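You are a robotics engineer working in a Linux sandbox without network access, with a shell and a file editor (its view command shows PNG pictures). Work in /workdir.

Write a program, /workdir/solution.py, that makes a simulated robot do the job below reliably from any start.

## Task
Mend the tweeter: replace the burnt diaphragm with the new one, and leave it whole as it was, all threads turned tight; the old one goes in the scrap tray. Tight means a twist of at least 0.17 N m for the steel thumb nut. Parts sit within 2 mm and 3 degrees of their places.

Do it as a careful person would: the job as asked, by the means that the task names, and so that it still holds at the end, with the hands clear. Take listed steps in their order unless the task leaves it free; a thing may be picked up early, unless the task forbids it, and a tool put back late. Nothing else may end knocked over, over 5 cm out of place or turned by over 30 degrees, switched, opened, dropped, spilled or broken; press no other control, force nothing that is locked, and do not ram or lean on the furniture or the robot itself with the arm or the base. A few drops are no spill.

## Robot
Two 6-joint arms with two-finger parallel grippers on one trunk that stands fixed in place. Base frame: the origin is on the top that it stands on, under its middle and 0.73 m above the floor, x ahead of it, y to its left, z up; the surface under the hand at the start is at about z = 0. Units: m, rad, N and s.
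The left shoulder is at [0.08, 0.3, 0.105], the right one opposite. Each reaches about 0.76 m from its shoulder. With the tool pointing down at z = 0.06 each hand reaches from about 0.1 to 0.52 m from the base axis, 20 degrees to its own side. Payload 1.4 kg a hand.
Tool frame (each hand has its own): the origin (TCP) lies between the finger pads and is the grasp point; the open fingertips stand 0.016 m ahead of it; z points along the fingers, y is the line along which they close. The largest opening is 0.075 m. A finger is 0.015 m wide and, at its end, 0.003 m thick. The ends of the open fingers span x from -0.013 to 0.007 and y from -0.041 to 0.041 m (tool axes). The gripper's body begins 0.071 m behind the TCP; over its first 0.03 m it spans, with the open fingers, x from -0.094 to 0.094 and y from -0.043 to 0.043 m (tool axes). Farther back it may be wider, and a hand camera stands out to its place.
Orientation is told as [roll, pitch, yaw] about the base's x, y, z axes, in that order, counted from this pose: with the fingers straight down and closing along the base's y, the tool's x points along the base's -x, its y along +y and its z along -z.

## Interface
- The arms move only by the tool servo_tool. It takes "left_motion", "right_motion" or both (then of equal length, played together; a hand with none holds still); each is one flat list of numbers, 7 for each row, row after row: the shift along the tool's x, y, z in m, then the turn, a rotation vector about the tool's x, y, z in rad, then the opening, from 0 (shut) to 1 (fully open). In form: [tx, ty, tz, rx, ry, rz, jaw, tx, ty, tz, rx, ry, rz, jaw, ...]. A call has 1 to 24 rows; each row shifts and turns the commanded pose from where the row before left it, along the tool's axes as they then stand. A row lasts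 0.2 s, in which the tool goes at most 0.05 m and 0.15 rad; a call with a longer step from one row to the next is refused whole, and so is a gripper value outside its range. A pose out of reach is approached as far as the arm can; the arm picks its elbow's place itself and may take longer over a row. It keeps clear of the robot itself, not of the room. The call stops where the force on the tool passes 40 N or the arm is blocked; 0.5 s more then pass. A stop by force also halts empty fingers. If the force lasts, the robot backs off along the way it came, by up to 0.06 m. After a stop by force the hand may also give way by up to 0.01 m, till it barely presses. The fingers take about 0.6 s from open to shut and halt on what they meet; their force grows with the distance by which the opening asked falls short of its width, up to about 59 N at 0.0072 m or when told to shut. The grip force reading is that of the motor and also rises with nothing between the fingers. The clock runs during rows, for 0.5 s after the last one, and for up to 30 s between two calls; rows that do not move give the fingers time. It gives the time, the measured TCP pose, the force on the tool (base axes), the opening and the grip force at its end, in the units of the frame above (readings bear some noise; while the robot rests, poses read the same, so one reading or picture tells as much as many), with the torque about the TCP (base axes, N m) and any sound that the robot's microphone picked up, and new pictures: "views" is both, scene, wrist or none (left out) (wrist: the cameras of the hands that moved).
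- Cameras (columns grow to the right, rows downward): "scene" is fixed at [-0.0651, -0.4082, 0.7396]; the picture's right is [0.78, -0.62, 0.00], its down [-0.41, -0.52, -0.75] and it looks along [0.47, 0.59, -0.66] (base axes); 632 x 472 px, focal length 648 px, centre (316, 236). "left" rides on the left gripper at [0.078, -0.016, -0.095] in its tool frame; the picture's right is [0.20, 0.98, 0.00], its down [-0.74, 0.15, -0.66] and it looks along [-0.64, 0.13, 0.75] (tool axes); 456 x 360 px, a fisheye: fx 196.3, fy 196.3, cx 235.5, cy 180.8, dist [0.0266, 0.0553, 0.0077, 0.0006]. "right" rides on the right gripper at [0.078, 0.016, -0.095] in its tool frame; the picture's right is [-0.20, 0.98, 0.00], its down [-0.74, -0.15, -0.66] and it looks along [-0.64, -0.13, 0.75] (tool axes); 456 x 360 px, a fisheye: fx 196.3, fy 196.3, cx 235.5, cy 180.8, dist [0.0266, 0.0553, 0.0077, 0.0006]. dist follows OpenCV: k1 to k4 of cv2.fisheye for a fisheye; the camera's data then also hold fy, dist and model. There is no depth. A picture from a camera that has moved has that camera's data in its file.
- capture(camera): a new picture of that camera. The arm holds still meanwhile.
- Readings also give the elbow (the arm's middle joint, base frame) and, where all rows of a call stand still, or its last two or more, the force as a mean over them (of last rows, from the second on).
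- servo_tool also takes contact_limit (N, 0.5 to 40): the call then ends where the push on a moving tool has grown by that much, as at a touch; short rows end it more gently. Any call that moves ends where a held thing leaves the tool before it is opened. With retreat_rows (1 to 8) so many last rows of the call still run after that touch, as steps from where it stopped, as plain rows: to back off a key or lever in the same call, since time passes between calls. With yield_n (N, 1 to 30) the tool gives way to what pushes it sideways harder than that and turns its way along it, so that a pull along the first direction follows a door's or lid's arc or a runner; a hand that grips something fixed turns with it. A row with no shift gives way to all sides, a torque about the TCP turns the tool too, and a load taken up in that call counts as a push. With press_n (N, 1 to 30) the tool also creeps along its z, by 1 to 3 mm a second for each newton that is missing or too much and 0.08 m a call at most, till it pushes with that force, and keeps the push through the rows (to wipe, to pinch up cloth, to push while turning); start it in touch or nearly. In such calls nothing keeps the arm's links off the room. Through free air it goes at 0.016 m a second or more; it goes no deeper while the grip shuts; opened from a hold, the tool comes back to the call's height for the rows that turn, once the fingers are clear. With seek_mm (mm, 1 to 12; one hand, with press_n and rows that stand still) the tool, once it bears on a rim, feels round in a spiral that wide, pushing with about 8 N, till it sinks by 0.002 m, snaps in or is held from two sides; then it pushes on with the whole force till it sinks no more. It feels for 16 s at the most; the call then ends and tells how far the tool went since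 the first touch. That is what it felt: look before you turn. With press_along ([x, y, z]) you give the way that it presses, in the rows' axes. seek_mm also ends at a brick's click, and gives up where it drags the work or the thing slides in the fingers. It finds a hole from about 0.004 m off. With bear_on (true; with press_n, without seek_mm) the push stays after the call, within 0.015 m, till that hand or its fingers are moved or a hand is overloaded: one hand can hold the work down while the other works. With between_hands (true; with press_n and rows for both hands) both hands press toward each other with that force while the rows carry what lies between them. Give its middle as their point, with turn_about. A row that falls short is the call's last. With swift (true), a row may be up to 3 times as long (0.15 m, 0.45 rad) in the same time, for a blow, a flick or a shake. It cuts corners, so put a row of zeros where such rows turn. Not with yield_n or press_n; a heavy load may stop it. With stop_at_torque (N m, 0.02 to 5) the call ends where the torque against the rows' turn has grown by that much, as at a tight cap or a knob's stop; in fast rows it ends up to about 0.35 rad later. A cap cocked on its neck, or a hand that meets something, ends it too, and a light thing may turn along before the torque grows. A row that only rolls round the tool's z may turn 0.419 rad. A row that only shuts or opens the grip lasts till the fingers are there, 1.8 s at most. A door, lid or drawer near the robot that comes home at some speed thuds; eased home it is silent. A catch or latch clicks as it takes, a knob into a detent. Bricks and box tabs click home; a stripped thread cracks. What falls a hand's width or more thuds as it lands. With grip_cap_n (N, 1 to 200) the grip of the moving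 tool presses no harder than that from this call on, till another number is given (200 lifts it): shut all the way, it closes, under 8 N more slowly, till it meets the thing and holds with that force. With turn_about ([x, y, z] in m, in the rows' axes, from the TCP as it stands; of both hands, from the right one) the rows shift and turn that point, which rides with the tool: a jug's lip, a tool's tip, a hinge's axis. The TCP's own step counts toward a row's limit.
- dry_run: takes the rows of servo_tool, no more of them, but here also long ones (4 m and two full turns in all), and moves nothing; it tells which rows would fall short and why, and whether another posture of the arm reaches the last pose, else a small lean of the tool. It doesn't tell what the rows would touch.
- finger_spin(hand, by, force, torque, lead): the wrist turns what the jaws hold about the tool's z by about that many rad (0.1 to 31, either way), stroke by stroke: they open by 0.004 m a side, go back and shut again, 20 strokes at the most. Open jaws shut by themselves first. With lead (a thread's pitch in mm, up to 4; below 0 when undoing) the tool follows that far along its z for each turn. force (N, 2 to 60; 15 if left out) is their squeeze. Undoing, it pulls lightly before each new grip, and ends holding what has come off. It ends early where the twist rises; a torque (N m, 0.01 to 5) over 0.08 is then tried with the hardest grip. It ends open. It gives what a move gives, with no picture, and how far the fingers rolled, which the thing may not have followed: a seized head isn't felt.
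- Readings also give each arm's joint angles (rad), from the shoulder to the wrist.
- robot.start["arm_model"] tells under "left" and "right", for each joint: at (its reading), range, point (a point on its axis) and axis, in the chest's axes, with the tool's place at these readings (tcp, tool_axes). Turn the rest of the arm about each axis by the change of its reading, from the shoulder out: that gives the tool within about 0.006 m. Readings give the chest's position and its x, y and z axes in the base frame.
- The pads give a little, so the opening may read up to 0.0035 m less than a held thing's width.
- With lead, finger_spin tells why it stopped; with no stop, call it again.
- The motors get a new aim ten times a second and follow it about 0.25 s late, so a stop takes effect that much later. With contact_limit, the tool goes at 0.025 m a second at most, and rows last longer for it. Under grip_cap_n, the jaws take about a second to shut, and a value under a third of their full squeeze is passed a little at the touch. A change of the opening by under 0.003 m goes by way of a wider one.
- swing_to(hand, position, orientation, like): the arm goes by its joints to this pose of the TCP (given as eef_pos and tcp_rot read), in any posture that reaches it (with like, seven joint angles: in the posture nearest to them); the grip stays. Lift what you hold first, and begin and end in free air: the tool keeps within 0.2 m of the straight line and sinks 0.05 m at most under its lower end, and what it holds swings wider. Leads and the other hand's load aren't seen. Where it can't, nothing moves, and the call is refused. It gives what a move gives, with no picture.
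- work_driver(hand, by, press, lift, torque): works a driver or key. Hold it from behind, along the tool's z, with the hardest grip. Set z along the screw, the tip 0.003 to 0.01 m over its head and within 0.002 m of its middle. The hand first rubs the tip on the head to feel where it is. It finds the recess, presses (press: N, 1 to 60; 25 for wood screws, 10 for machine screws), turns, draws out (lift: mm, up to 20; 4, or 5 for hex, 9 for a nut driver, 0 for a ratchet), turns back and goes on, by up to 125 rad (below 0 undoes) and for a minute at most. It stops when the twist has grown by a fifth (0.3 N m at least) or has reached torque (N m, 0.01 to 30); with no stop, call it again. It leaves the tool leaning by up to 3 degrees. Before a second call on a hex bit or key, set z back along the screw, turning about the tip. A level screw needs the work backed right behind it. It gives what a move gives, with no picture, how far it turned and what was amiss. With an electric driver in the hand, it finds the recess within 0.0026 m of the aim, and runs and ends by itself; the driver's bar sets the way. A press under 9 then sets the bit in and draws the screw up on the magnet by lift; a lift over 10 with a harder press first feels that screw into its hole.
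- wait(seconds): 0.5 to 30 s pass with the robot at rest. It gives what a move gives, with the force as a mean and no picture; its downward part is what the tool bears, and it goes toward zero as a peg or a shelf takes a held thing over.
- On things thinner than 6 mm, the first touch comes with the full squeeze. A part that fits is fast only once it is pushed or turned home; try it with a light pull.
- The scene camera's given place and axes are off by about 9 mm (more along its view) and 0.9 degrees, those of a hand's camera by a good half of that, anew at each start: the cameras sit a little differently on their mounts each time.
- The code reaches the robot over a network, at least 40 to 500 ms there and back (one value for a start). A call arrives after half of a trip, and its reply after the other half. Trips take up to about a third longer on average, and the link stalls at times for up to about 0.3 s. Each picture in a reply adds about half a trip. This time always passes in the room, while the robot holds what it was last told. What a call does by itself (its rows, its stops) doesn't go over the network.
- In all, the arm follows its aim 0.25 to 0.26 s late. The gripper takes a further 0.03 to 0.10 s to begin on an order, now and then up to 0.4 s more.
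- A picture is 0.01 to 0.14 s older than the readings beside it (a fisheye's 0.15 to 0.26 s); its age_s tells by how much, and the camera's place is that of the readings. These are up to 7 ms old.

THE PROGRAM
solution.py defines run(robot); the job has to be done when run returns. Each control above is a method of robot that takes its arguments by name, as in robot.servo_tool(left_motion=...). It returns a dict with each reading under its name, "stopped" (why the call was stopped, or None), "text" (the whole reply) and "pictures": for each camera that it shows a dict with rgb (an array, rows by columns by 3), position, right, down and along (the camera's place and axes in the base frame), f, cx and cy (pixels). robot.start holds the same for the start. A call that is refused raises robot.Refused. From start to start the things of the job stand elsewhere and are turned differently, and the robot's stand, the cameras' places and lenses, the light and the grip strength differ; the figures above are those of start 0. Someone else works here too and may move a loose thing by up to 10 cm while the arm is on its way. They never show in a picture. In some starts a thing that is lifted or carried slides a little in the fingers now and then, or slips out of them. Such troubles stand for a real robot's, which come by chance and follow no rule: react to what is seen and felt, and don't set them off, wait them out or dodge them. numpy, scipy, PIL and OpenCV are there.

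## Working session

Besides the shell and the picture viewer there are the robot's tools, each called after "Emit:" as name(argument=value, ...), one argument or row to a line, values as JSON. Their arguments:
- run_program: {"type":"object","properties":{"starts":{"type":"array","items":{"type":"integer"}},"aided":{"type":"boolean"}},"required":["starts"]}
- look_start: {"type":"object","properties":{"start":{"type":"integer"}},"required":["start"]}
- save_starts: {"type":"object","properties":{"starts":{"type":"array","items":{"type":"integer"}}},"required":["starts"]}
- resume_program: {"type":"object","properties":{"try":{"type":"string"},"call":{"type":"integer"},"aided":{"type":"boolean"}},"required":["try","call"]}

Start 0 reads:
clock: 0.0
left_eef_pos: [0.3983, 0.2963, 0.1073]
left_tcp_rot: [-0.005, 0.021, 0.0]
left_ft_force: [-1.2, -0.3, 1.3]
left_ft_torque: [0.01, 0.01, -0.01]
left_opening: 0.0751
left_grip_force: 0.2
left_joint angles: [0.007, 0.45, 0.0, 1.344, 1.367, 1.566, 0.007]
left_elbow: [0.1969, 0.3, 0.3432]
right_eef_pos: [0.3975, -0.2966, 0.1188]
right_tcp_rot: [0.004, 0.035, 0.0]
right_ft_force: [0.1, -0.5, -0.3]
right_ft_torque: [-0.03, -0.01, -0.02]
right_opening: 0.075
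right_grip_force: 0.1
right_joint angles: [0.007, 0.464, 0.0, 1.283, 1.431, 1.567, 0.007]
right_elbow: [0.1977, -0.2996, 0.343]
chest position: [-0.0, 0.0, 0.105]
chest axes: [[1.0, 0.0, 0.0], [0.0, 1.0, 0.0], [0.0, 0.0, 1.0]]
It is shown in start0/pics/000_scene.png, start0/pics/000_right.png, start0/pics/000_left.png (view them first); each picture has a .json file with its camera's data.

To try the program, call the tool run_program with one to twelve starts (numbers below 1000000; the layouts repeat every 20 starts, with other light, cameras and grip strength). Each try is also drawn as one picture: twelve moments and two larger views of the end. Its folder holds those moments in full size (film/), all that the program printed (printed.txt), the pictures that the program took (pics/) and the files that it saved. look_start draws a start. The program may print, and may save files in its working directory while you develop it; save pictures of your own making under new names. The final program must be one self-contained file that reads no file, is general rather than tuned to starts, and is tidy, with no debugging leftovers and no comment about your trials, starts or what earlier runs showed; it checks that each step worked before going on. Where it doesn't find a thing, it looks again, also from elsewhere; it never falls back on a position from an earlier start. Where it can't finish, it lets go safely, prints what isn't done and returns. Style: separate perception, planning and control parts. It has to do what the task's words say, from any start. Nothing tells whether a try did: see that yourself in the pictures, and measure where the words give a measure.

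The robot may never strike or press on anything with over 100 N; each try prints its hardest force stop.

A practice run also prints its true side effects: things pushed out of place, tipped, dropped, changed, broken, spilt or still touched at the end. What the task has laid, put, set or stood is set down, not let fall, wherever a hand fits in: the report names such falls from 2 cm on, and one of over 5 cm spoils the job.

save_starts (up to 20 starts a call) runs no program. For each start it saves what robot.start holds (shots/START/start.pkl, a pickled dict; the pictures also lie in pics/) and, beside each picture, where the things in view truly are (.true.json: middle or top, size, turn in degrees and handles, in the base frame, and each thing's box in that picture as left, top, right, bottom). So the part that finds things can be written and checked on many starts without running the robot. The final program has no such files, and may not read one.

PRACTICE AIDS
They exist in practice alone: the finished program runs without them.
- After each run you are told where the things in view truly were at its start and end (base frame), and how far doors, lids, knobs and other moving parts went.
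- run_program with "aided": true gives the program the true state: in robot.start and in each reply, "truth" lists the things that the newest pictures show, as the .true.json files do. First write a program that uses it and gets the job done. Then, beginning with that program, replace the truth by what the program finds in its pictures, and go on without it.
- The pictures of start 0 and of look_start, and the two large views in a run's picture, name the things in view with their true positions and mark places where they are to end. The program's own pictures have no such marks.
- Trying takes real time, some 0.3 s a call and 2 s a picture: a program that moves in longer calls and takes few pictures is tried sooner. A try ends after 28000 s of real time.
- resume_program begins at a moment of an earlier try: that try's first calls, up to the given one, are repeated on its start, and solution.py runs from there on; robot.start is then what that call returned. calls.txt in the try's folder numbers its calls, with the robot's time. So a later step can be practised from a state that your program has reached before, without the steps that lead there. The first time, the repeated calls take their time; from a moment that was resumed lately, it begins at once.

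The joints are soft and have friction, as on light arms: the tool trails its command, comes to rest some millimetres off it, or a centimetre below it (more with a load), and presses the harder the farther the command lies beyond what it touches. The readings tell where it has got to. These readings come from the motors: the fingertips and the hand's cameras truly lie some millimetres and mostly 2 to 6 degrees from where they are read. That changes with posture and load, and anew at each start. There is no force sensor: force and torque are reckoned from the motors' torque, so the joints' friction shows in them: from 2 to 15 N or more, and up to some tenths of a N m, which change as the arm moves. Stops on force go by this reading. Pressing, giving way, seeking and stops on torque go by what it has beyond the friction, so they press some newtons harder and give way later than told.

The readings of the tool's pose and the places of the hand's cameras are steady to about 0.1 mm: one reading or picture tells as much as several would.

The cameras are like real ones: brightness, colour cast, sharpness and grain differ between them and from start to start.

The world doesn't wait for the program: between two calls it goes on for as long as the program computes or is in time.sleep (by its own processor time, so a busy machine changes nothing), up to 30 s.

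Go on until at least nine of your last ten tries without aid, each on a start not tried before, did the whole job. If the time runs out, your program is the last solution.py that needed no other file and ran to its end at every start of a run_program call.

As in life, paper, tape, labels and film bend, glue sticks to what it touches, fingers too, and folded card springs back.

```bash
cd /workdir; ls -laR . | head -50; cat start0/pics/*.json; nproc; free -g; python3 -c "import cv2, scipy, numpy; print(cv2.__version__, scipy.__version__, numpy.__version__)"
```

```text
.:
total 16
drwxr-xr-x  4 agent agent 4096 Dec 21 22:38 .
drwxr-xr-x 22 root  root  4096 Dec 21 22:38 ..
drwxr-xr-x  2 agent agent 4096 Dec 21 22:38 pics
drwxr-xr-x  3 agent agent 4096 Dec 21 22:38 start0

./pics:
total 8
drwxr-xr-x 2 agent agent 4096 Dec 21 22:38 .
drwxr-xr-x 4 agent agent 4096 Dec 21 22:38 ..

./start0:
total 12
drwxr-xr-x 3 agent agent 4096 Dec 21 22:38 .
drwxr-xr-x 4 agent agent 4096 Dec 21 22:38 ..
drwxr-xr-x 2 agent agent 4096 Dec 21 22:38 pics

./start0/pics:
total 876
drwxr-xr-x 2 agent agent   4096 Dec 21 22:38 .
drwxr-xr-x 3 agent agent   4096 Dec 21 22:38 ..
-rw-r--r-- 1 agent agent    273 Jan  1  1970 000_left.json
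-rw-r--r-- 1 agent agent 220906 Jan  1  1970 000_left.png
-rw-r--r-- 1 agent agent    275 Jan  1  1970 000_right.json
-rw-r--r-- 1 agent agent 200198 Jan  1  1970 000_right.png
-rw-r--r-- 1 agent agent    199 Jan  1  1970 000_scene.json
-rw-r--r-- 1 agent agent 453909 Jan  1  1970 000_scene.png
{"position": [0.3223, 0.2813, 0.2044], "right": [-0.2038, 0.979, -0.0007], "down": [0.7529, 0.1572, 0.6391], "along": [0.6258, 0.1298, -0.7691], "f": 196.3, "cx": 235.5, "cy": 180.8, "fy": 196.3, "dist": [0.0266, 0.0553, 0.0077, 0.0006], "model": "fisheye", "age_s": 0.215}{"position": [0.3227, -0.2803, 0.2162], "right": [0.2003, 0.9798, -0.0032], "down": [0.7627, -0.1539, 0.6281], "along": [0.6149, -0.1283, -0.778], "f": 196.3, "cx": 235.5, "cy": 180.8, "fy": 196.3, "dist": [0.0266, 0.0553, 0.0077, 0.0006], "model": "fisheye", "age_s": 0.248}{"position": [-0.0651, -0.4082, 0.7396], "right": [0.7826, -0.6225, 0.0], "down": [-0.4124, -0.5184, -0.7491], "along": [0.4663, 0.5862, -0.6625], "f": 648.4, "cx": 316.0, "cy": 236.0, "age_s": 0.02}2
               total        used        free      shared  buff/cache   available
Mem:               3           0           3           0           0           3
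Swap:              0           0           0
4.12.0 1.16.1 2.3.5
```

View /workdir/start0/pics/000_scene.png

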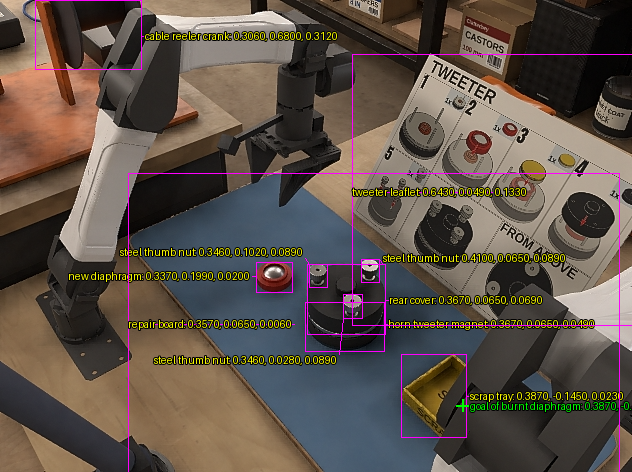

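View /workdir/start0/pics/000_right.png

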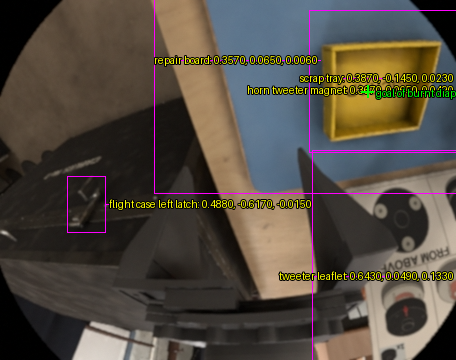

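View /workdir/start0/pics/000_left.png

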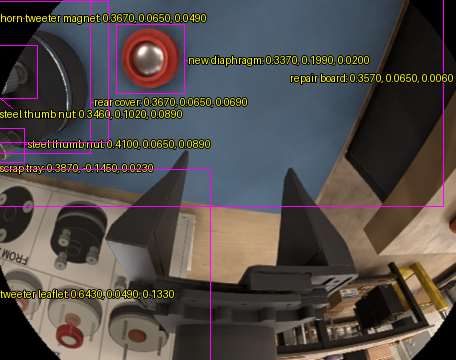

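Emit:
save_starts(
  starts=[0,1,2,3,4,5,6,7,8,9,10,11,12,13,14,15,16,17,18,19],
)

```text
shots/0: start.pkl, pics/000_scene.true.json, pics/000_right.true.json, pics/000_left.true.json
shots/1: start.pkl, pics/000_scene.true.json, pics/000_right.true.json, pics/000_left.true.json
shots/2: start.pkl, pics/000_scene.true.json, pics/000_right.true.json, pics/000_left.true.json
shots/3: start.pkl, pics/000_scene.true.json, pics/000_right.true.json, pics/000_left.true.json
shots/4: start.pkl, pics/000_scene.true.json, pics/000_right.true.json, pics/000_left.true.json
shots/5: start.pkl, pics/000_scene.true.json, pics/000_right.true.json, pics/000_left.true.json
shots/6: start.pkl, pics/000_scene.true.json, pics/000_right.true.json, pics/000_left.true.json
shots/7: start.pkl, pics/000_scene.true.json, pics/000_right.true.json, pics/000_left.true.json
shots/8: start.pkl, pics/000_scene.true.json, pics/000_right.true.json, pics/000_left.true.json
shots/9: start.pkl, pics/000_scene.true.json, pics/000_right.true.json, pics/000_left.true.json
shots/10: start.pkl, pics/000_scene.true.json, pics/000_right.true.json, pics/000_left.true.json
shots/11: start.pkl, pics/000_scene.true.json, pics/000_right.true.json, pics/000_left.true.json
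shots/12: start.pkl, pics/000_scene.true.json, pics/000_right.true.json, pics/000_left.true.json
shots/13: start.pkl, pics/000_scene.true.json, pics/000_right.true.json, pics/000_left.true.json
shots/14: start.pkl, pics/000_scene.true.json, pics/000_right.true.json, pics/000_left.true.json
shots/15: start.pkl, pics/000_scene.true.json, pics/000_right.true.json, pics/000_left.true.json
shots/16: start.pkl, pics/000_scene.true.json, pics/000_right.true.json, pics/000_left.true.json
shots/17: start.pkl, pics/000_scene.true.json, pics/000_right.true.json, pics/000_left.true.json
shots/18: start.pkl, pics/000_scene.true.json, pics/000_right.true.json, pics/000_left.true.json
shots/19: start.pkl, pics/000_scene.true.json, pics/000_right.true.json, pics/000_left.true.json
```

```bash
cd /workdir; ls -R shots/0; cat shots/0/pics/000_scene.true.json; echo; python3 -c "
import pickle
d=pickle.load(open('shots/0/start.pkl','rb'))
for k,v in d.items():
    if k=='pictures':
        for c,p in v.items():
            print(c,{a:(b.shape if a=='rgb' else b) for a,b in p.items()})
    else: print(k,':',v)
"; pip list 2>/dev/null
```

```text
shots/0:
pics
start.pkl

shots/0/pics:
000_left.json
000_left.png
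000_left.true.json
000_right.json
000_right.png
000_right.true.json
000_scene.json
000_scene.png
000_scene.true.json
{"time_s": 0.0, "things": [{"name": "new diaphragm", "centre": [0.337, 0.199, 0.02], "size": [0.056, 0.056, 0.018], "yaw": 57.0, "tilt": 0, "foot_top_z": [0.011, 0.029], "box": [256, 262, 292, 292]}, {"name": "rear cover", "centre": [0.367, 0.065, 0.069], "size": [0.108, 0.11, 0.044], "yaw": -90.0, "tilt": 0, "foot_top_z": [0.047, 0.091], "box": [307, 264, 385, 334]}, {"name": "steel thumb nut", "centre": [0.41, 0.065, 0.089], "size": [0.025, 0.025, 0.025], "yaw": -90.0, "tilt": 0, "foot_top_z": [0.076, 0.101], "box": [361, 259, 379, 282]}, {"name": "steel thumb nut", "centre": [0.346, 0.102, 0.089], "size": [0.025, 0.025, 0.025], "yaw": -90.0, "tilt": 0, "foot_top_z": [0.076, 0.101], "box": [309, 264, 327, 287]}, {"name": "steel thumb nut", "centre": [0.346, 0.028, 0.089], "size": [0.025, 0.025, 0.025], "yaw": -90.0, "tilt": 0, "foot_top_z": [0.076, 0.101], "box": [343, 294, 362, 318]}, {"name": "scrap tray", "top": [0.387, -0.145, 0.015], "size": [0.112, 0.088], "yaw": -90.0}, {"name": "scrap tray", "centre": [0.387, -0.145, 0.023], "size": [0.12, 0.096, 0.024], "yaw": -90.0, "tilt": 0, "foot_top_z": [0.011, 0.035], "box": [401, 354, 466, 437]}, {"name": "horn tweeter magnet", "centre": [0.367, 0.065, 0.049], "size": [0.112, 0.112, 0.076], "yaw": -90.0, "tilt": 0, "foot_top_z": [0.011, 0.088], "box": [305, 302, 384, 351]}, {"name": "repair board", "centre": [0.357, 0.065, 0.006], "size": [0.74, 0.33, 0.011], "yaw": -90.0, "tilt": 0, "foot_top_z": [0.0, 0.011], "box": [128, 173, 619, 472]}, {"name": "tweeter leaflet", "centre": [0.643, 0.049, 0.133], "size": [0.42, 0.193, 0.265], "yaw": -91.0, "tilt": 0, "foot_top_z": [0.0, 0.265], "box": [352, 54, 632, 325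]}, {"name": "flight case left latch", "centre": [0.488, -0.617, -0.015], "handles": [[0.472, -0.62, -0.03]], "moves": "turns", "axis": [-1.0, 0.0, 0.0], "pivot": [0.495, -0.62, -0.03], "now": 0.0, "shut_open": [0.0, 70.0]}, {"name": "cable reeler crank", "centre": [0.306, 0.68, 0.312], "handles": [[0.438, 0.68, 0.385]], "moves": "turns", "axis": [-1.0, 0.0, 0.0], "pivot": [0.3, 0.68, 0.31], "now": 0.0, "shut_open": [0.0, 360.0], "box": [35, 0, 141, 69]}]}
stopped : None
text : clock: 0.0
left_eef_pos: [0.3983, 0.2963, 0.1073]
left_tcp_rot: [-0.005, 0.021, 0.0]
left_ft_force: [-1.2, -0.3, 1.3]
left_ft_torque: [0.01, 0.01, -0.01]
left_opening: 0.0751
left_grip_force: 0.2
left_joint angles: [0.007, 0.45, 0.0, 1.344, 1.367, 1.566, 0.007]
left_elbow: [0.1969, 0.3, 0.3432]
right_eef_pos: [0.3975, -0.2966, 0.1188]
right_tcp_rot: [0.004, 0.035, 0.0]
right_ft_force: [0.1, -0.5, -0.3]
right_ft_torque: [-0.03, -0.01, -0.02]
right_opening: 0.075
right_grip_force: 0.1
right_joint angles: [0.007, 0.464, 0.0, 1.283, 1.431, 1.567, 0.007]
right_elbow: [0.1977, -0.2996, 0.343]
chest position: [-0.0, 0.0, 0.105]
chest axes: [[1.0, 0.0, 0.0], [0.0, 1.0, 0.0], [0.0, 0.0, 1.0]]
clock : 0.0
left_eef_pos : [0.3983, 0.2963, 0.1073]
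left_tcp_rot : [-0.005, 0.021, 0.0]
left_ft_force : [-1.2, -0.3, 1.3]
left_ft_torque : [0.01, 0.01, -0.01]
left_opening : 0.0751
left_grip_force : 0.2
left_joint angles : [0.007, 0.45, 0.0, 1.344, 1.367, 1.566, 0.007]
left_elbow : [0.1969, 0.3, 0.3432]
right_eef_pos : [0.3975, -0.2966, 0.1188]
right_tcp_rot : [0.004, 0.035, 0.0]
right_ft_force : [0.1, -0.5, -0.3]
right_ft_torque : [-0.03, -0.01, -0.02]
right_opening : 0.075
right_grip_force : 0.1
right_joint angles : [0.007, 0.464, 0.0, 1.283, 1.431, 1.567, 0.007]
right_elbow : [0.1977, -0.2996, 0.343]
chest position : [-0.0, 0.0, 0.105]
chest axes : [[1.0, 0.0, 0.0], [0.0, 1.0, 0.0], [0.0, 0.0, 1.0]]
scene {'position': array([-0.0651, -0.4082,  0.7396]), 'right': array([ 0.7826, -0.6225,  0.    ]), 'down': array([-0.4124, -0.5184, -0.7491]), 'along': array([ 0.4663,  0.5862, -0.6625]), 'f': 648.4, 'cx': 316.0, 'cy': 236.0, 'age_s': 0.02, 'rgb': (472, 632, 3)}
right {'position': array([ 0.3227, -0.2803,  0.2162]), 'right': array([ 0.2003,  0.9798, -0.0032]), 'down': array([ 0.7627, -0.1539,  0.6281]), 'along': array([ 0.6149, -0.1283, -0.778 ]), 'f': 196.3, 'cx': 235.5, 'cy': 180.8, 'fy': 196.3, 'dist': array([0.0266, 0.0553, 0.0077, 0.0006]), 'model': 'fisheye', 'age_s': 0.248, 'rgb': (360, 456, 3)}
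left {'position': array([0.3223, 0.2813, 0.2044]), 'right': array([-2.038e-01,  9.790e-01, -7.000e-04]), 'down': array([0.7529, 0.1572, 0.6391]), 'along': array([ 0.6258,  0.1298, -0.7691]), 'f': 196.3, 'cx': 235.5, 'cy': 180.8, 'fy': 196.3, 'dist': array([0.0266, 0.0553, 0.0077, 0.0006]), 'model': 'fisheye', 'age_s': 0.215, 'rgb': (360, 456, 3)}
arm_model : {'left': {'at': [0.00733, 0.45099, 0.0, 1.3439, 1.36729, 1.56539, 0.00698], 'range': [[-2.58309, 3.01942], [-1.53589, 2.05949], [0.0, 0.0], [0.03491, 3.05433], [-1.53589, 1.53589], [0.03491, 3.10669], [-2.05949, 2.05949]], 'point': [[0.06, 0.3, -0.0409], [0.08, 0.2998, 0.0], [0.08, 0.2998, 0.0], [0.1951, 0.299, 0.2376], [0.4473, 0.2971, 0.2417], [0.4852, 0.2969, 0.1669], [0.445, 0.297, 0.1324]], 'axis': [[0.0, 0.0, -1.0], [0.0074, 1.0, 0.0], [0.0, 0.0, 0.0], [0.0074, 1.0, 0.0], [0.0074, 1.0, 0.0], [0.9998, -0.0074, -0.0206], [0.0207, 0.0053, 0.9998]], 'slides': [False, False, False, False, False, False, False], 'tcp': [0.3983, 0.2963, 0.0023], 'tool_axes': [[-0.9998, 0.0004, 0.0207], [0.0003, 1.0, -0.0053], [-0.0207, -0.0053, -0.9998]]}, 'right': {'at': [0.00698, 0.46391, 0.0, 1.28299, 1.4303, 1.56643, 0.00611], 'range': [[-2.58309, 3.01942], [-1.53589, 2.05949], [0.0, 0.0], [0.03491, 3.05433], [-1.53589, 1.53589], [0.03491, 3.10669], [-2.05949, 2.05949]], 'point': [[0.06, -0.3, -0.0409], [0.08, -0.2998, 0.0], [0.08, -0.2998, 0.0], [0.1981, -0.299, 0.2361], [0.4498, -0.2972, 0.2523], [0.4867, -0.297, 0.177], [0.4459, -0.2971, 0.1431]], 'axis': [[0.0, 0.0, 1.0], [-0.007, 1.0, 0.0], [0.0, 0.0, 0.0], [-0.007, 1.0, 0.0], [-0.007, 1.0, 0.0], [-0.9993, -0.007, 0.0355], [-0.0356, 0.0041, -0.9994]], 'slides': [False, False, False, False, False, False, False], 'tcp': [0.3973, -0.2966, 0.0137], 'tool_axes': [[-0.9994, -0.0008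, 0.0355], [-0.0007, 1.0, 0.0041], [-0.0356, 0.0041, -0.9994]]}}
```

```bash
cd /workdir; mkdir -p v; python3 -c "
import pickle,cv2,numpy as np
for g in range(0,20,4):
    ims=[pickle.load(open(f'shots/{i}/start.pkl','rb'))['pictures']['scene']['rgb'] for i in range(g,g+4)]
    ims=[cv2.resize(i,(800,600),interpolation=cv2.INTER_CUBIC) for i in ims]
    m=np.vstack([np.hstack(ims[:2]),np.hstack(ims[2:])])
    cv2.imwrite(f'v/scenes{g}.png',m[:,:,::-1])
"
```

```text
(no output)
```

View /workdir/v/scenes0.png

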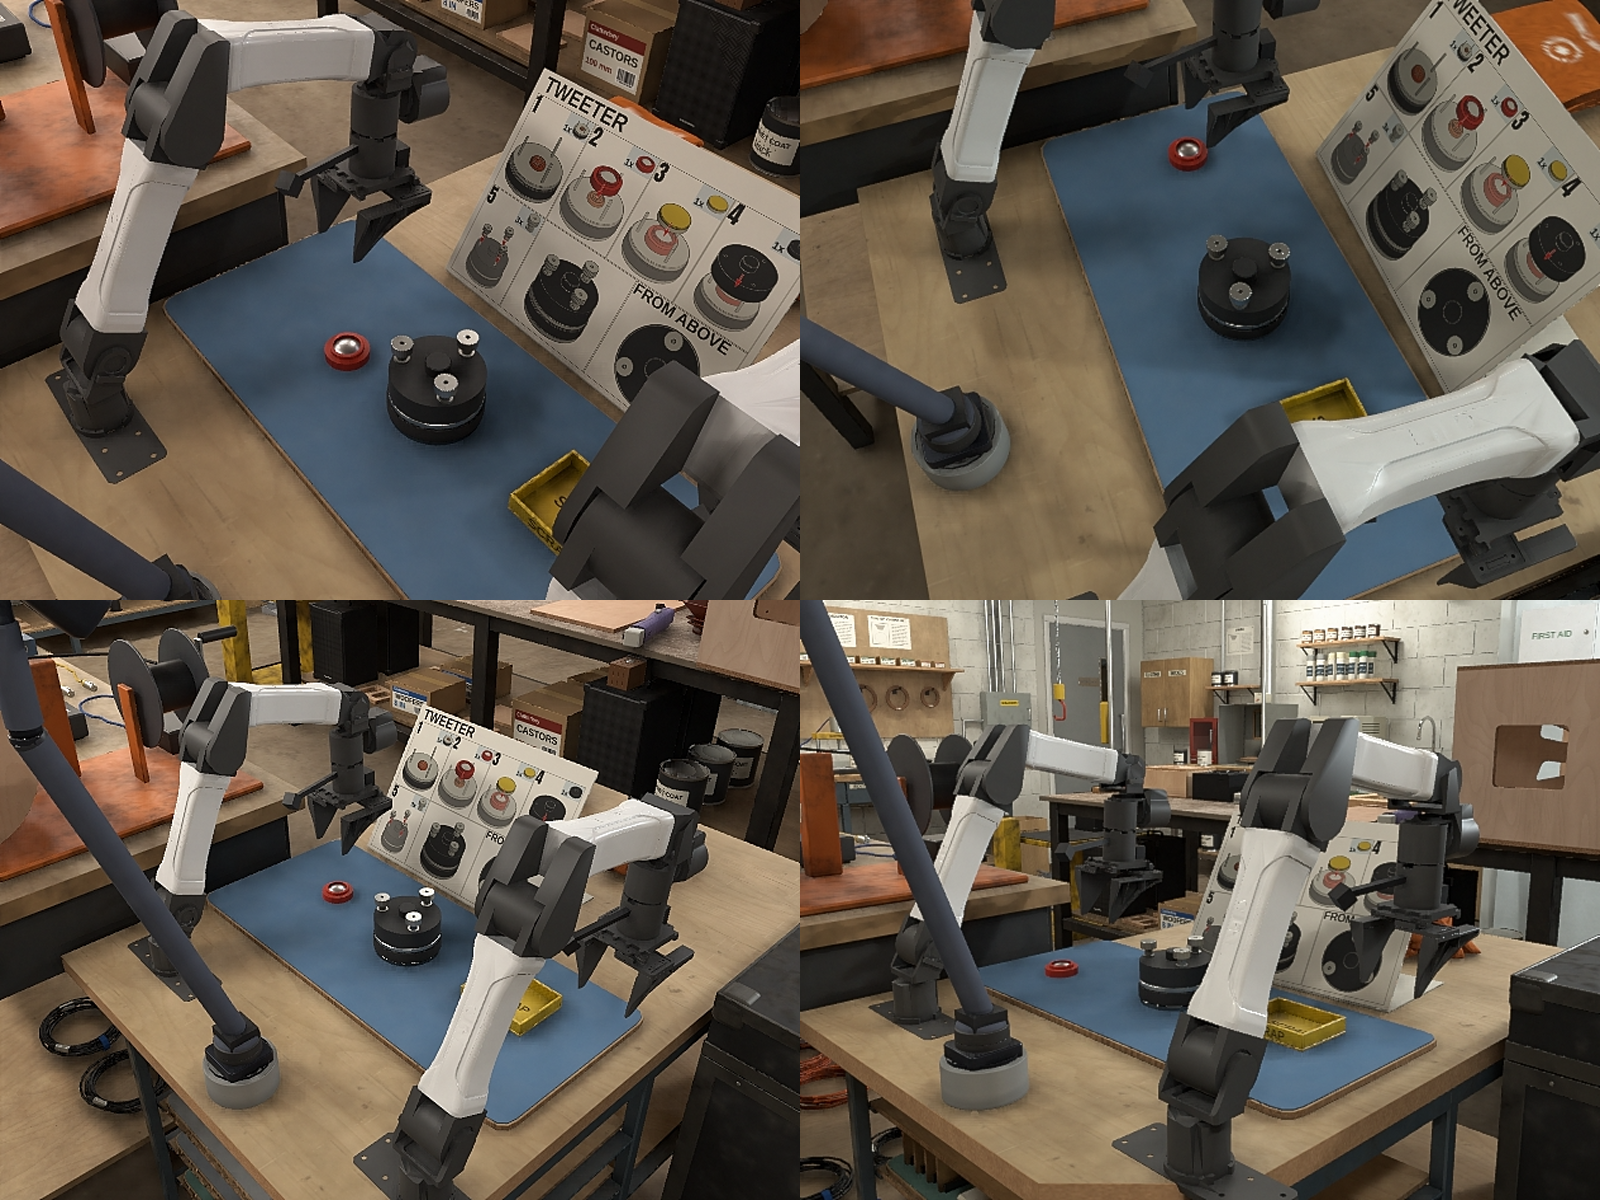

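View /workdir/v/scenes4.png

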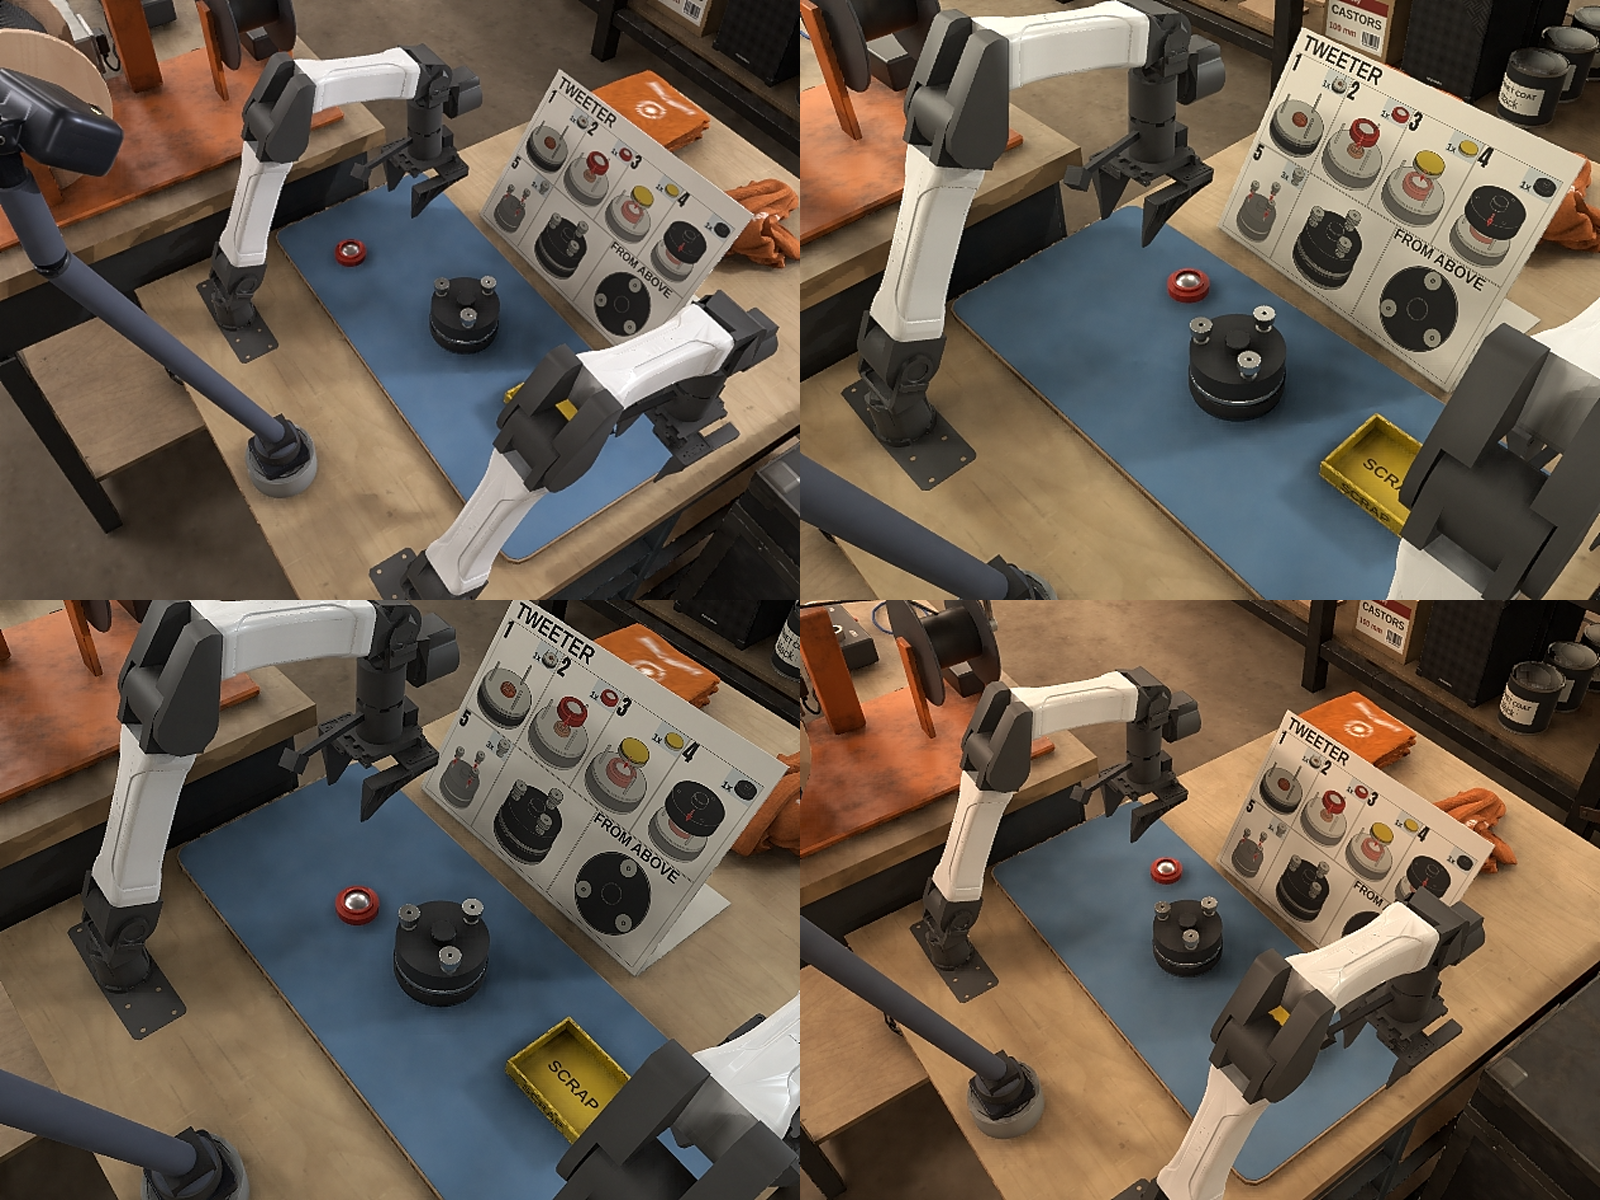

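```bash
cd /workdir; python3 -c "
import json,pickle
for i in range(20):
    th={}
    for c in ['scene','left','right']:
        for t in json.load(open(f'shots/{i}/pics/000_{c}.true.json'))['things']:
            if 'centre' in t and 'size' in t: th[(t['name'],tuple(t['centre']))]=t
    d=pickle.load(open(f'shots/{i}/start.pkl','rb'))
    print(i,d['pictures']['scene']['position'],d['pictures']['scene']['f'],d['left_eef_pos'],d['right_eef_pos'])
    for k,t in sorted(th.items()):
        if k[0] in ('steel thumb nut',): print('    nut',t['centre'],t['yaw'],end='');continue
        print('   ',k[0],t['centre'],t['size'],t['yaw'])
" | head -120
```

```text
0 [-0.0651 -0.4082  0.7396] 648.4 [0.3983, 0.2963, 0.1073] [0.3975, -0.2966, 0.1188]
    horn tweeter magnet [0.367, 0.065, 0.049] [0.112, 0.112, 0.076] -90.0
    new diaphragm [0.337, 0.199, 0.02] [0.056, 0.056, 0.018] 57.0
    rear cover [0.367, 0.065, 0.069] [0.108, 0.11, 0.044] -90.0
    repair board [0.357, 0.065, 0.006] [0.74, 0.33, 0.011] -90.0
    scrap tray [0.387, -0.145, 0.023] [0.12, 0.096, 0.024] -90.0
    nut [0.346, 0.028, 0.089] -90.0    nut [0.346, 0.102, 0.089] -90.0    nut [0.41, 0.065, 0.089] -90.0    tweeter leaflet [0.643, 0.049, 0.133] [0.42, 0.193, 0.265] -91.0
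1 [ 0.1351 -0.432   0.8445] 633.5 [0.3967, 0.2962, 0.11] [0.3977, -0.2966, 0.1184]
    horn tweeter magnet [0.367, 0.065, 0.049] [0.112, 0.112, 0.076] -90.0
    new diaphragm [0.389, 0.327, 0.02] [0.056, 0.056, 0.018] 105.0
    rear cover [0.367, 0.065, 0.069] [0.108, 0.11, 0.044] -90.0
    repair board [0.357, 0.065, 0.006] [0.74, 0.33, 0.011] -90.0
    scrap tray [0.387, -0.145, 0.023] [0.12, 0.096, 0.024] -90.0
    nut [0.346, 0.028, 0.089] -90.0    nut [0.346, 0.102, 0.089] -90.0    nut [0.41, 0.065, 0.089] -90.0    tweeter leaflet [0.65, 0.06, 0.133] [0.42, 0.193, 0.265] -93.0
2 [-0.3733 -0.7347  0.8306] 648.4 [0.395, 0.2964, 0.1104] [0.3974, -0.2968, 0.1181]
    horn tweeter magnet [0.367, 0.065, 0.049] [0.112, 0.112, 0.076] -90.0
    new diaphragm [0.379, 0.266, 0.02] [0.056, 0.056, 0.018] -56.0
    rear cover [0.367, 0.065, 0.069] [0.108, 0.11, 0.044] -90.0
    repair board [0.357, 0.065, 0.006] [0.74, 0.33, 0.011] -90.0
    scrap tray [0.387, -0.145, 0.023] [0.12, 0.096, 0.024] -90.0
    nut [0.346, 0.028, 0.089] -90.0    nut [0.346, 0.102, 0.089] -90.0    nut [0.41, 0.065, 0.089] -90.0    tweeter leaflet [0.636, 0.164, 0.133] [0.42, 0.193, 0.265] -91.0
3 [-0.4462 -0.8067  0.4249] 648.4 [0.3977, 0.2969, 0.1098] [0.3969, -0.2964, 0.1186]
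    horn tweeter magnet [0.367, 0.065, 0.049] [0.112, 0.112, 0.076] -90.0
    new diaphragm [0.323, 0.304, 0.02] [0.056, 0.056, 0.018] -152.0
    rear cover [0.367, 0.065, 0.069] [0.108, 0.11, 0.044] -90.0
    repair board [0.357, 0.065, 0.006] [0.74, 0.33, 0.011] -90.0
    scrap tray [0.387, -0.145, 0.023] [0.12, 0.096, 0.024] -90.0
    nut [0.346, 0.028, 0.089] -90.0    nut [0.346, 0.102, 0.089] -90.0    nut [0.41, 0.065, 0.089] -90.0    tweeter leaflet [0.65, 0.032, 0.133] [0.42, 0.193, 0.265] -86.0
4 [-0.1319 -0.592   1.091 ] 648.4 [0.3924, 0.2969, 0.1106] [0.3978, -0.2967, 0.1177]
    horn tweeter magnet [0.367, 0.065, 0.049] [0.112, 0.112, 0.076] -90.0
    new diaphragm [0.289, 0.307, 0.02] [0.056, 0.056, 0.018] 58.0
    rear cover [0.367, 0.065, 0.069] [0.108, 0.11, 0.044] -90.0
    repair board [0.357, 0.065, 0.006] [0.74, 0.33, 0.011] -90.0
    scrap tray [0.387, -0.145, 0.023] [0.12, 0.096, 0.024] -90.0
    nut [0.346, 0.028, 0.089] -90.0    nut [0.346, 0.102, 0.089] -90.0    nut [0.41, 0.065, 0.089] -90.0    tweeter leaflet [0.648, 0.067, 0.133] [0.42, 0.193, 0.265] -88.0
5 [-0.1151 -0.3797  0.7566] 648.4 [0.3986, 0.2967, 0.1105] [0.3975, -0.2969, 0.1182]
    horn tweeter magnet [0.367, 0.065, 0.049] [0.112, 0.112, 0.076] -90.0
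    new diaphragm [0.444, 0.229, 0.02] [0.056, 0.056, 0.018] -90.0
    rear cover [0.367, 0.065, 0.069] [0.108, 0.11, 0.044] -90.0
    repair board [0.357, 0.065, 0.006] [0.74, 0.33, 0.011] -90.0
    scrap tray [0.387, -0.145, 0.023] [0.12, 0.096, 0.024] -90.0
    nut [0.346, 0.028, 0.089] -90.0    nut [0.346, 0.102, 0.089] -90.0    nut [0.41, 0.065, 0.089] -90.0    tweeter leaflet [0.653, 0.088, 0.133] [0.42, 0.193, 0.265] -94.0
6 [-0.0242 -0.3574  0.8546] 648.4 [0.3966, 0.2972, 0.1098] [0.3985, -0.2965, 0.1176]
    horn tweeter magnet [0.367, 0.065, 0.049] [0.112, 0.112, 0.076] -90.0
    new diaphragm [0.341, 0.202, 0.02] [0.056, 0.056, 0.018] -81.0
    rear cover [0.367, 0.065, 0.069] [0.108, 0.11, 0.044] -90.0
    repair board [0.357, 0.065, 0.006] [0.74, 0.33, 0.011] -90.0
    scrap tray [0.387, -0.145, 0.023] [0.12, 0.096, 0.024] -90.0
    nut [0.346, 0.028, 0.089] -90.0    nut [0.346, 0.102, 0.089] -90.0    nut [0.41, 0.065, 0.089] -90.0    tweeter leaflet [0.649, 0.128, 0.133] [0.42, 0.193, 0.265] -89.0
7 [-0.1326 -0.601   1.0505] 648.4 [0.3985, 0.2971, 0.1101] [0.3972, -0.2973, 0.119]
    horn tweeter magnet [0.367, 0.065, 0.049] [0.112, 0.112, 0.076] -90.0
    new diaphragm [0.444, 0.231, 0.02] [0.056, 0.056, 0.018] 12.0
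    rear cover [0.367, 0.065, 0.069] [0.108, 0.11, 0.044] -90.0
    repair board [0.357, 0.065, 0.006] [0.74, 0.33, 0.011] -90.0
    scrap tray [0.387, -0.145, 0.023] [0.12, 0.096, 0.024] -90.0
    nut [0.346, 0.028, 0.089] -90.0    nut [0.346, 0.102, 0.089] -90.0    nut [0.41, 0.065, 0.089] -90.0    tweeter leaflet [0.641, 0.0, 0.133] [0.42, 0.193, 0.265] -88.0
8 [-0.1251 -0.382   0.7977] 648.4 [0.3978, 0.2968, 0.1095] [0.3984, -0.2969, 0.1177]
    horn tweeter magnet [0.367, 0.065, 0.049] [0.112, 0.112, 0.076] -90.0
    new diaphragm [0.282, 0.272, 0.02] [0.056, 0.056, 0.018] 47.0
    rear cover [0.367, 0.065, 0.069] [0.108, 0.11, 0.044] -90.0
    repair board [0.357, 0.065, 0.006] [0.74, 0.33, 0.011] -90.0
    scrap tray [0.387, -0.145, 0.023] [0.12, 0.096, 0.024] -90.0
    nut [0.346, 0.028, 0.089] -90.0    nut [0.346, 0.102, 0.089] -90.0    nut [0.41, 0.065, 0.089] -90.0    tweeter leaflet [0.641, 0.103, 0.133] [0.42, 0.193, 0.265] -92.0
9 [0.1914 0.2457 0.9074] 544.7 [0.3965, 0.2964, 0.1103] [0.3972, -0.2969, 0.1183]
    horn tweeter magnet [0.367, 0.065, 0.049] [0.112, 0.112, 0.076] -90.0
    new diaphragm [0.33, 0.186, 0.02] [0.056, 0.056, 0.018] 95.0
    rear cover [0.367, 0.065, 0.069] [0.108, 0.11, 0.044] -90.0
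    repair board [0.357, 0.065, 0.006] [0.74, 0.33, 0.011] -90.0
    scrap tray [0.387, -0.145, 0.023] [0.12, 0.096, 0.024] -90.0
    nut [0.346, 0.028, 0.089] -90.0    nut [0.346, 0.102, 0.089] -90.0    nut [0.41, 0.065, 0.089] -90.0    tweeter leaflet [0.653, 0.0, 0.133] [0.42, 0.193, 0.265] -92.0
10 [ 0.0989 -0.4435  0.8633] 648.4 [0.3971, 0.297, 0.11] [0.3973, -0.2967, 0.1186]
    horn tweeter magnet [0.367, 0.065, 0.049] [0.112, 0.112, 0.076] -90.0
    new diaphragm [0.432, 0.174, 0.02] [0.056, 0.056, 0.018] 45.0
    rear cover [0.367, 0.065, 0.069] [0.108, 0.11, 0.044] -90.0
    repair board [0.357, 0.065, 0.006] [0.74, 0.33, 0.011] -90.0
    scrap tray [0.36, -0.068, 0.023] [0.12, 0.096, 0.024] -173.0
    nut [0.346, 0.028, 0.089] -90.0    nut [0.346, 0.102, 0.089] -90.0    nut [0.41, 0.065, 0.089] -90.0    tweeter leaflet [0.638, 0.132, 0.133] [0.42, 0.193, 0.265] -91.0
11 [-0.1053 -0.3954  0.7319] 648.4 [0.3971, 0.2966, 0.1104] [0.3958, -0.2963, 0.1191]
    horn tweeter magnet [0.367, 0.065, 0.049] [0.112, 0.112, 0.076] -90.0
    new diaphragm [0.359, 0.278, 0.02] [0.056, 0.056, 0.018] 99.0
    rear cover [0.367, 0.065, 0.069] [0.108, 0.11, 0.044] -90.0
    repair board [0.357, 0.065, 0.006] [0.74, 0.33, 0.011] -90.0
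    scrap tray [0.372, -0.068, 0.023] [0.12, 0.096, 0.024] 2.0
    nut [0.346, 0.028, 0.089] -90.0    nut [0.346, 0.102, 0.089] -90.0    nut [0.41, 0.065, 0.089] -90.0    tweeter leaflet [0.641, 0.075, 0.133] [0.42, 0.193, 0.265] -90.0
12 [ 0.0404 -0.3776  0.809 ] 648.4 [0.3973, 0.2967, 0.1099] [0.3975, -0.2962, 0.1187]
    horn tweeter magnet [0.367, 0.065, 0.049] [0.112, 0.112, 0.076] -90.0
    new diaphragm [0.45, 0.185, 0.02] [0.056, 0.056, 0.018] -172.0
    rear cover [0.367, 0.065, 0.069] [0.108, 0.11, 0.044] -90.0
    repair board [0.357, 0.065, 0.006] [0.74, 0.33, 0.011] -90.0
    scrap tray [0.387, -0.145, 0.023] [0.12, 0.096, 0.024] -90.0
    nut [0.346, 0.028, 0.089] -90.0    nut [0.346, 0.102, 0.089] -90.0    nut [0.41, 0.065, 0.089] -90.0    tweeter leaflet [0.646, 0.04, 0.133] [0.42, 0.193, 0.265] -91.0
13 [ 0.0485 -0.3853  0.8262] 648.4 [0.397, 0.2964, 0.104] [0.3973, -0.2967, 0.119]
    horn tweeter magnet [0.367, 0.065, 0.049] [0.112, 0.112, 0.076] -90.0
    new diaphragm [0.406, 0.217, 0.02] [0.056, 0.056, 0.018] -97.0
    rear cover [0.367, 0.065, 0.069] [0.108, 0.11, 0.044] -90.0
    repair board [0.357, 0.065, 0.006] [0.74, 0.33, 0.011] -90.0
    scrap tray [0.387, -0.145, 0.023] [0.12, 0.096, 0.024] -90.0
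    nut [0.346, 0.028, 0.089] -90.0    nut [0.346, 0.102, 0.089] -90.0    nut [0.41, 0.065, 0.089] -90.0    tweeter leaflet [0.649, 0.06, 0.133] [0.42, 0.193, 0.265] -93.0
14 [ 0.1648 -0.5262  0.7976] 575.0 [0.3966, 0.2966, 0.117] [0.3981, -0.2968, 0.1245]
    horn tweeter magnet [0.367, 0.065, 0.049] [0.112, 0.112, 0.076] -90.0
    new diaphragm [0.448, 0.276, 0.02] [0.056, 0.056, 0.018] -44.0
    rear cover [0.367, 0.065, 0.069] [0.108, 0.11, 0.044] -90.0
    repair board [0.357, 0.065, 0.006] [0.74, 0.33, 0.011] -90.0
    scrap tray [0.387, -0.145, 0.023] [0.12, 0.096, 0.024] -90.0
    nut [0.346, 0.028, 0.089] -90.0    nut [0.346, 0.102, 0.089] -90.0    nut [0.41, 0.065, 0.089] -90.0    tweeter leaflet [0.653, 0.097, 0.133] [0.42, 0.193, 0.265] -85.0
15 [ 0.0078 -0.3487  0.8188] 648.4 [0.399, 0.2965, 0.1156] [0.3978, -0.2974, 0.1175]
    horn tweeter magnet [0.367, 0.065, 0.049] [0.112, 0.112, 0.076] -90.0
    new diaphragm [0.451, 0.207, 0.02] [0.056, 0.056, 0.018] 40.0
    rear cover [0.367, 0.065, 0.069] [0.108, 0.11, 0.044] -90.0
    repair board [0.357, 0.065, 0.006] [0.74, 0.33, 0.011] -90.0
    scrap tray [0.387, -0.145, 0.023] [0.12, 0.096, 0.024] -90.0
    nut [0.346, 0.028, 0.089] -90.0    nut [0.346, 0.102, 0.089] -90.0    nut [0.41, 0.065, 0.089] -90.0    tweeter leaflet [0.649, 0.035, 0.133] [0.42, 0.193, 0.265] -88.0
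16 [-0.0417 -0.3541  0.8172] 648.4 [0.3986, 0.2967, 0.1163] [0.3973, -0.2965, 0.1187]
    horn tweeter magnet [0.367, 0.065, 0.049] [0.112, 0.112, 0.076] -90.0
    new diaphragm [0.313, 0.242, 0.02] [0.056, 0.056, 0.018] 100.0
    rear cover [0.367, 0.065, 0.069] [0.108, 0.11, 0.044] -90.0
    repair board [0.357, 0.065, 0.006] [0.74, 0.33, 0.011] -90.0
    scrap tray [0.387, -0.145, 0.023] [0.12, 0.096, 0.024] -90.0
    nut [0.346, 0.028, 0.089] -90.0    nut [0.346, 0.102, 0.089] -90.0    nut [0.41, 0.065, 0.089] -90.0    tweeter leaflet [0.651, 0.005, 0.133] [0.42, 0.193, 0.265] -93.0
17 [-0.0999 -0.338   0.8295] 648.4 [0.3967, 0.2968, 0.1018] [0.3973, -0.2966, 0.1182]
```

```bash
cd /workdir; python3 -c "
import json,pickle,cv2,numpy as np
for i in range(20):
    th={}
    for c in ['scene','left','right']:
        for t in json.load(open(f'shots/{i}/pics/000_{c}.true.json'))['things']:
            if 'centre' in t and 'size' in t: th[t['name']]=t
    print(i,[(k[:7],th[k]['centre'][:2],th[k]['yaw']) for k in ('horn tweeter magnet','new diaphragm','scrap tray','repair board') if k in th], [k for k in th if k not in ('horn tweeter magnet','new diaphragm','scrap tray','repair board','rear cover','steel thumb nut','tweeter leaflet')])
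im=pickle.load(open('shots/5/start.pkl','rb'))['pictures']['scene']['rgb']
src=np.float32([[400,22],[625,125],[522,315],[330,182]])
dst=np.float32([[0,0],[1400,0],[1400,1000],[0,1000]])
H=cv2.getPerspectiveTransform(src,dst)
cv2.imwrite('v/leaf.png',cv2.warpPerspective(im,H,(1400,1000),flags=cv2.INTER_CUBIC)[:,:,::-1])
ims=[pickle.load(open(f'shots/{i}/start.pkl','rb'))['pictures']['scene']['rgb'] for i in range(8,20)]
ims=[cv2.resize(i,(500,375),interpolation=cv2.INTER_AREA) for i in ims]
cv2.imwrite('v/scenes_rest.png',np.vstack([np.hstack(ims[k:k+4]) for k in (0,4,8)])[:,:,::-1])
"
```

```text
0 [('horn tw', [0.367, 0.065], -90.0), ('new dia', [0.337, 0.199], 57.0), ('scrap t', [0.387, -0.145], -90.0), ('repair ', [0.357, 0.065], -90.0)] []
1 [('horn tw', [0.367, 0.065], -90.0), ('new dia', [0.389, 0.327], 105.0), ('scrap t', [0.387, -0.145], -90.0), ('repair ', [0.357, 0.065], -90.0)] []
2 [('horn tw', [0.367, 0.065], -90.0), ('new dia', [0.379, 0.266], -56.0), ('scrap t', [0.387, -0.145], -90.0), ('repair ', [0.357, 0.065], -90.0)] []
3 [('horn tw', [0.367, 0.065], -90.0), ('new dia', [0.323, 0.304], -152.0), ('scrap t', [0.387, -0.145], -90.0), ('repair ', [0.357, 0.065], -90.0)] []
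4 [('horn tw', [0.367, 0.065], -90.0), ('new dia', [0.289, 0.307], 58.0), ('scrap t', [0.387, -0.145], -90.0), ('repair ', [0.357, 0.065], -90.0)] []
5 [('horn tw', [0.367, 0.065], -90.0), ('new dia', [0.444, 0.229], -90.0), ('scrap t', [0.387, -0.145], -90.0), ('repair ', [0.357, 0.065], -90.0)] []
6 [('horn tw', [0.367, 0.065], -90.0), ('new dia', [0.341, 0.202], -81.0), ('scrap t', [0.387, -0.145], -90.0), ('repair ', [0.357, 0.065], -90.0)] []
7 [('horn tw', [0.367, 0.065], -90.0), ('new dia', [0.444, 0.231], 12.0), ('scrap t', [0.387, -0.145], -90.0), ('repair ', [0.357, 0.065], -90.0)] []
8 [('horn tw', [0.367, 0.065], -90.0), ('new dia', [0.282, 0.272], 47.0), ('scrap t', [0.387, -0.145], -90.0), ('repair ', [0.357, 0.065], -90.0)] []
9 [('horn tw', [0.367, 0.065], -90.0), ('new dia', [0.33, 0.186], 95.0), ('scrap t', [0.387, -0.145], -90.0), ('repair ', [0.357, 0.065], -90.0)] []
10 [('horn tw', [0.367, 0.065], -90.0), ('new dia', [0.432, 0.174], 45.0), ('scrap t', [0.36, -0.068], -173.0), ('repair ', [0.357, 0.065], -90.0)] []
11 [('horn tw', [0.367, 0.065], -90.0), ('new dia', [0.359, 0.278], 99.0), ('scrap t', [0.372, -0.068], 2.0), ('repair ', [0.357, 0.065], -90.0)] []
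12 [('horn tw', [0.367, 0.065], -90.0), ('new dia', [0.45, 0.185], -172.0), ('scrap t', [0.387, -0.145], -90.0), ('repair ', [0.357, 0.065], -90.0)] []
13 [('horn tw', [0.367, 0.065], -90.0), ('new dia', [0.406, 0.217], -97.0), ('scrap t', [0.387, -0.145], -90.0), ('repair ', [0.357, 0.065], -90.0)] []
14 [('horn tw', [0.367, 0.065], -90.0), ('new dia', [0.448, 0.276], -44.0), ('scrap t', [0.387, -0.145], -90.0), ('repair ', [0.357, 0.065], -90.0)] []
15 [('horn tw', [0.367, 0.065], -90.0), ('new dia', [0.451, 0.207], 40.0), ('scrap t', [0.387, -0.145], -90.0), ('repair ', [0.357, 0.065], -90.0)] []
16 [('horn tw', [0.367, 0.065], -90.0), ('new dia', [0.313, 0.242], 100.0), ('scrap t', [0.387, -0.145], -90.0), ('repair ', [0.357, 0.065], -90.0)] []
17 [('horn tw', [0.367, 0.065], -90.0), ('new dia', [0.264, 0.211], -96.0), ('scrap t', [0.387, -0.145], -90.0), ('repair ', [0.357, 0.065], -90.0)] []
18 [('horn tw', [0.317, 0.065], -90.0), ('new dia', [0.248, 0.304], -129.0), ('scrap t', [0.337, -0.145], -90.0), ('repair ', [0.307, 0.065], -90.0)] []
19 [('horn tw', [0.367, 0.065], -90.0), ('new dia', [0.428, 0.21], 93.0), ('scrap t', [0.387, -0.145], -90.0), ('repair ', [0.357, 0.065], -90.0)] []
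```

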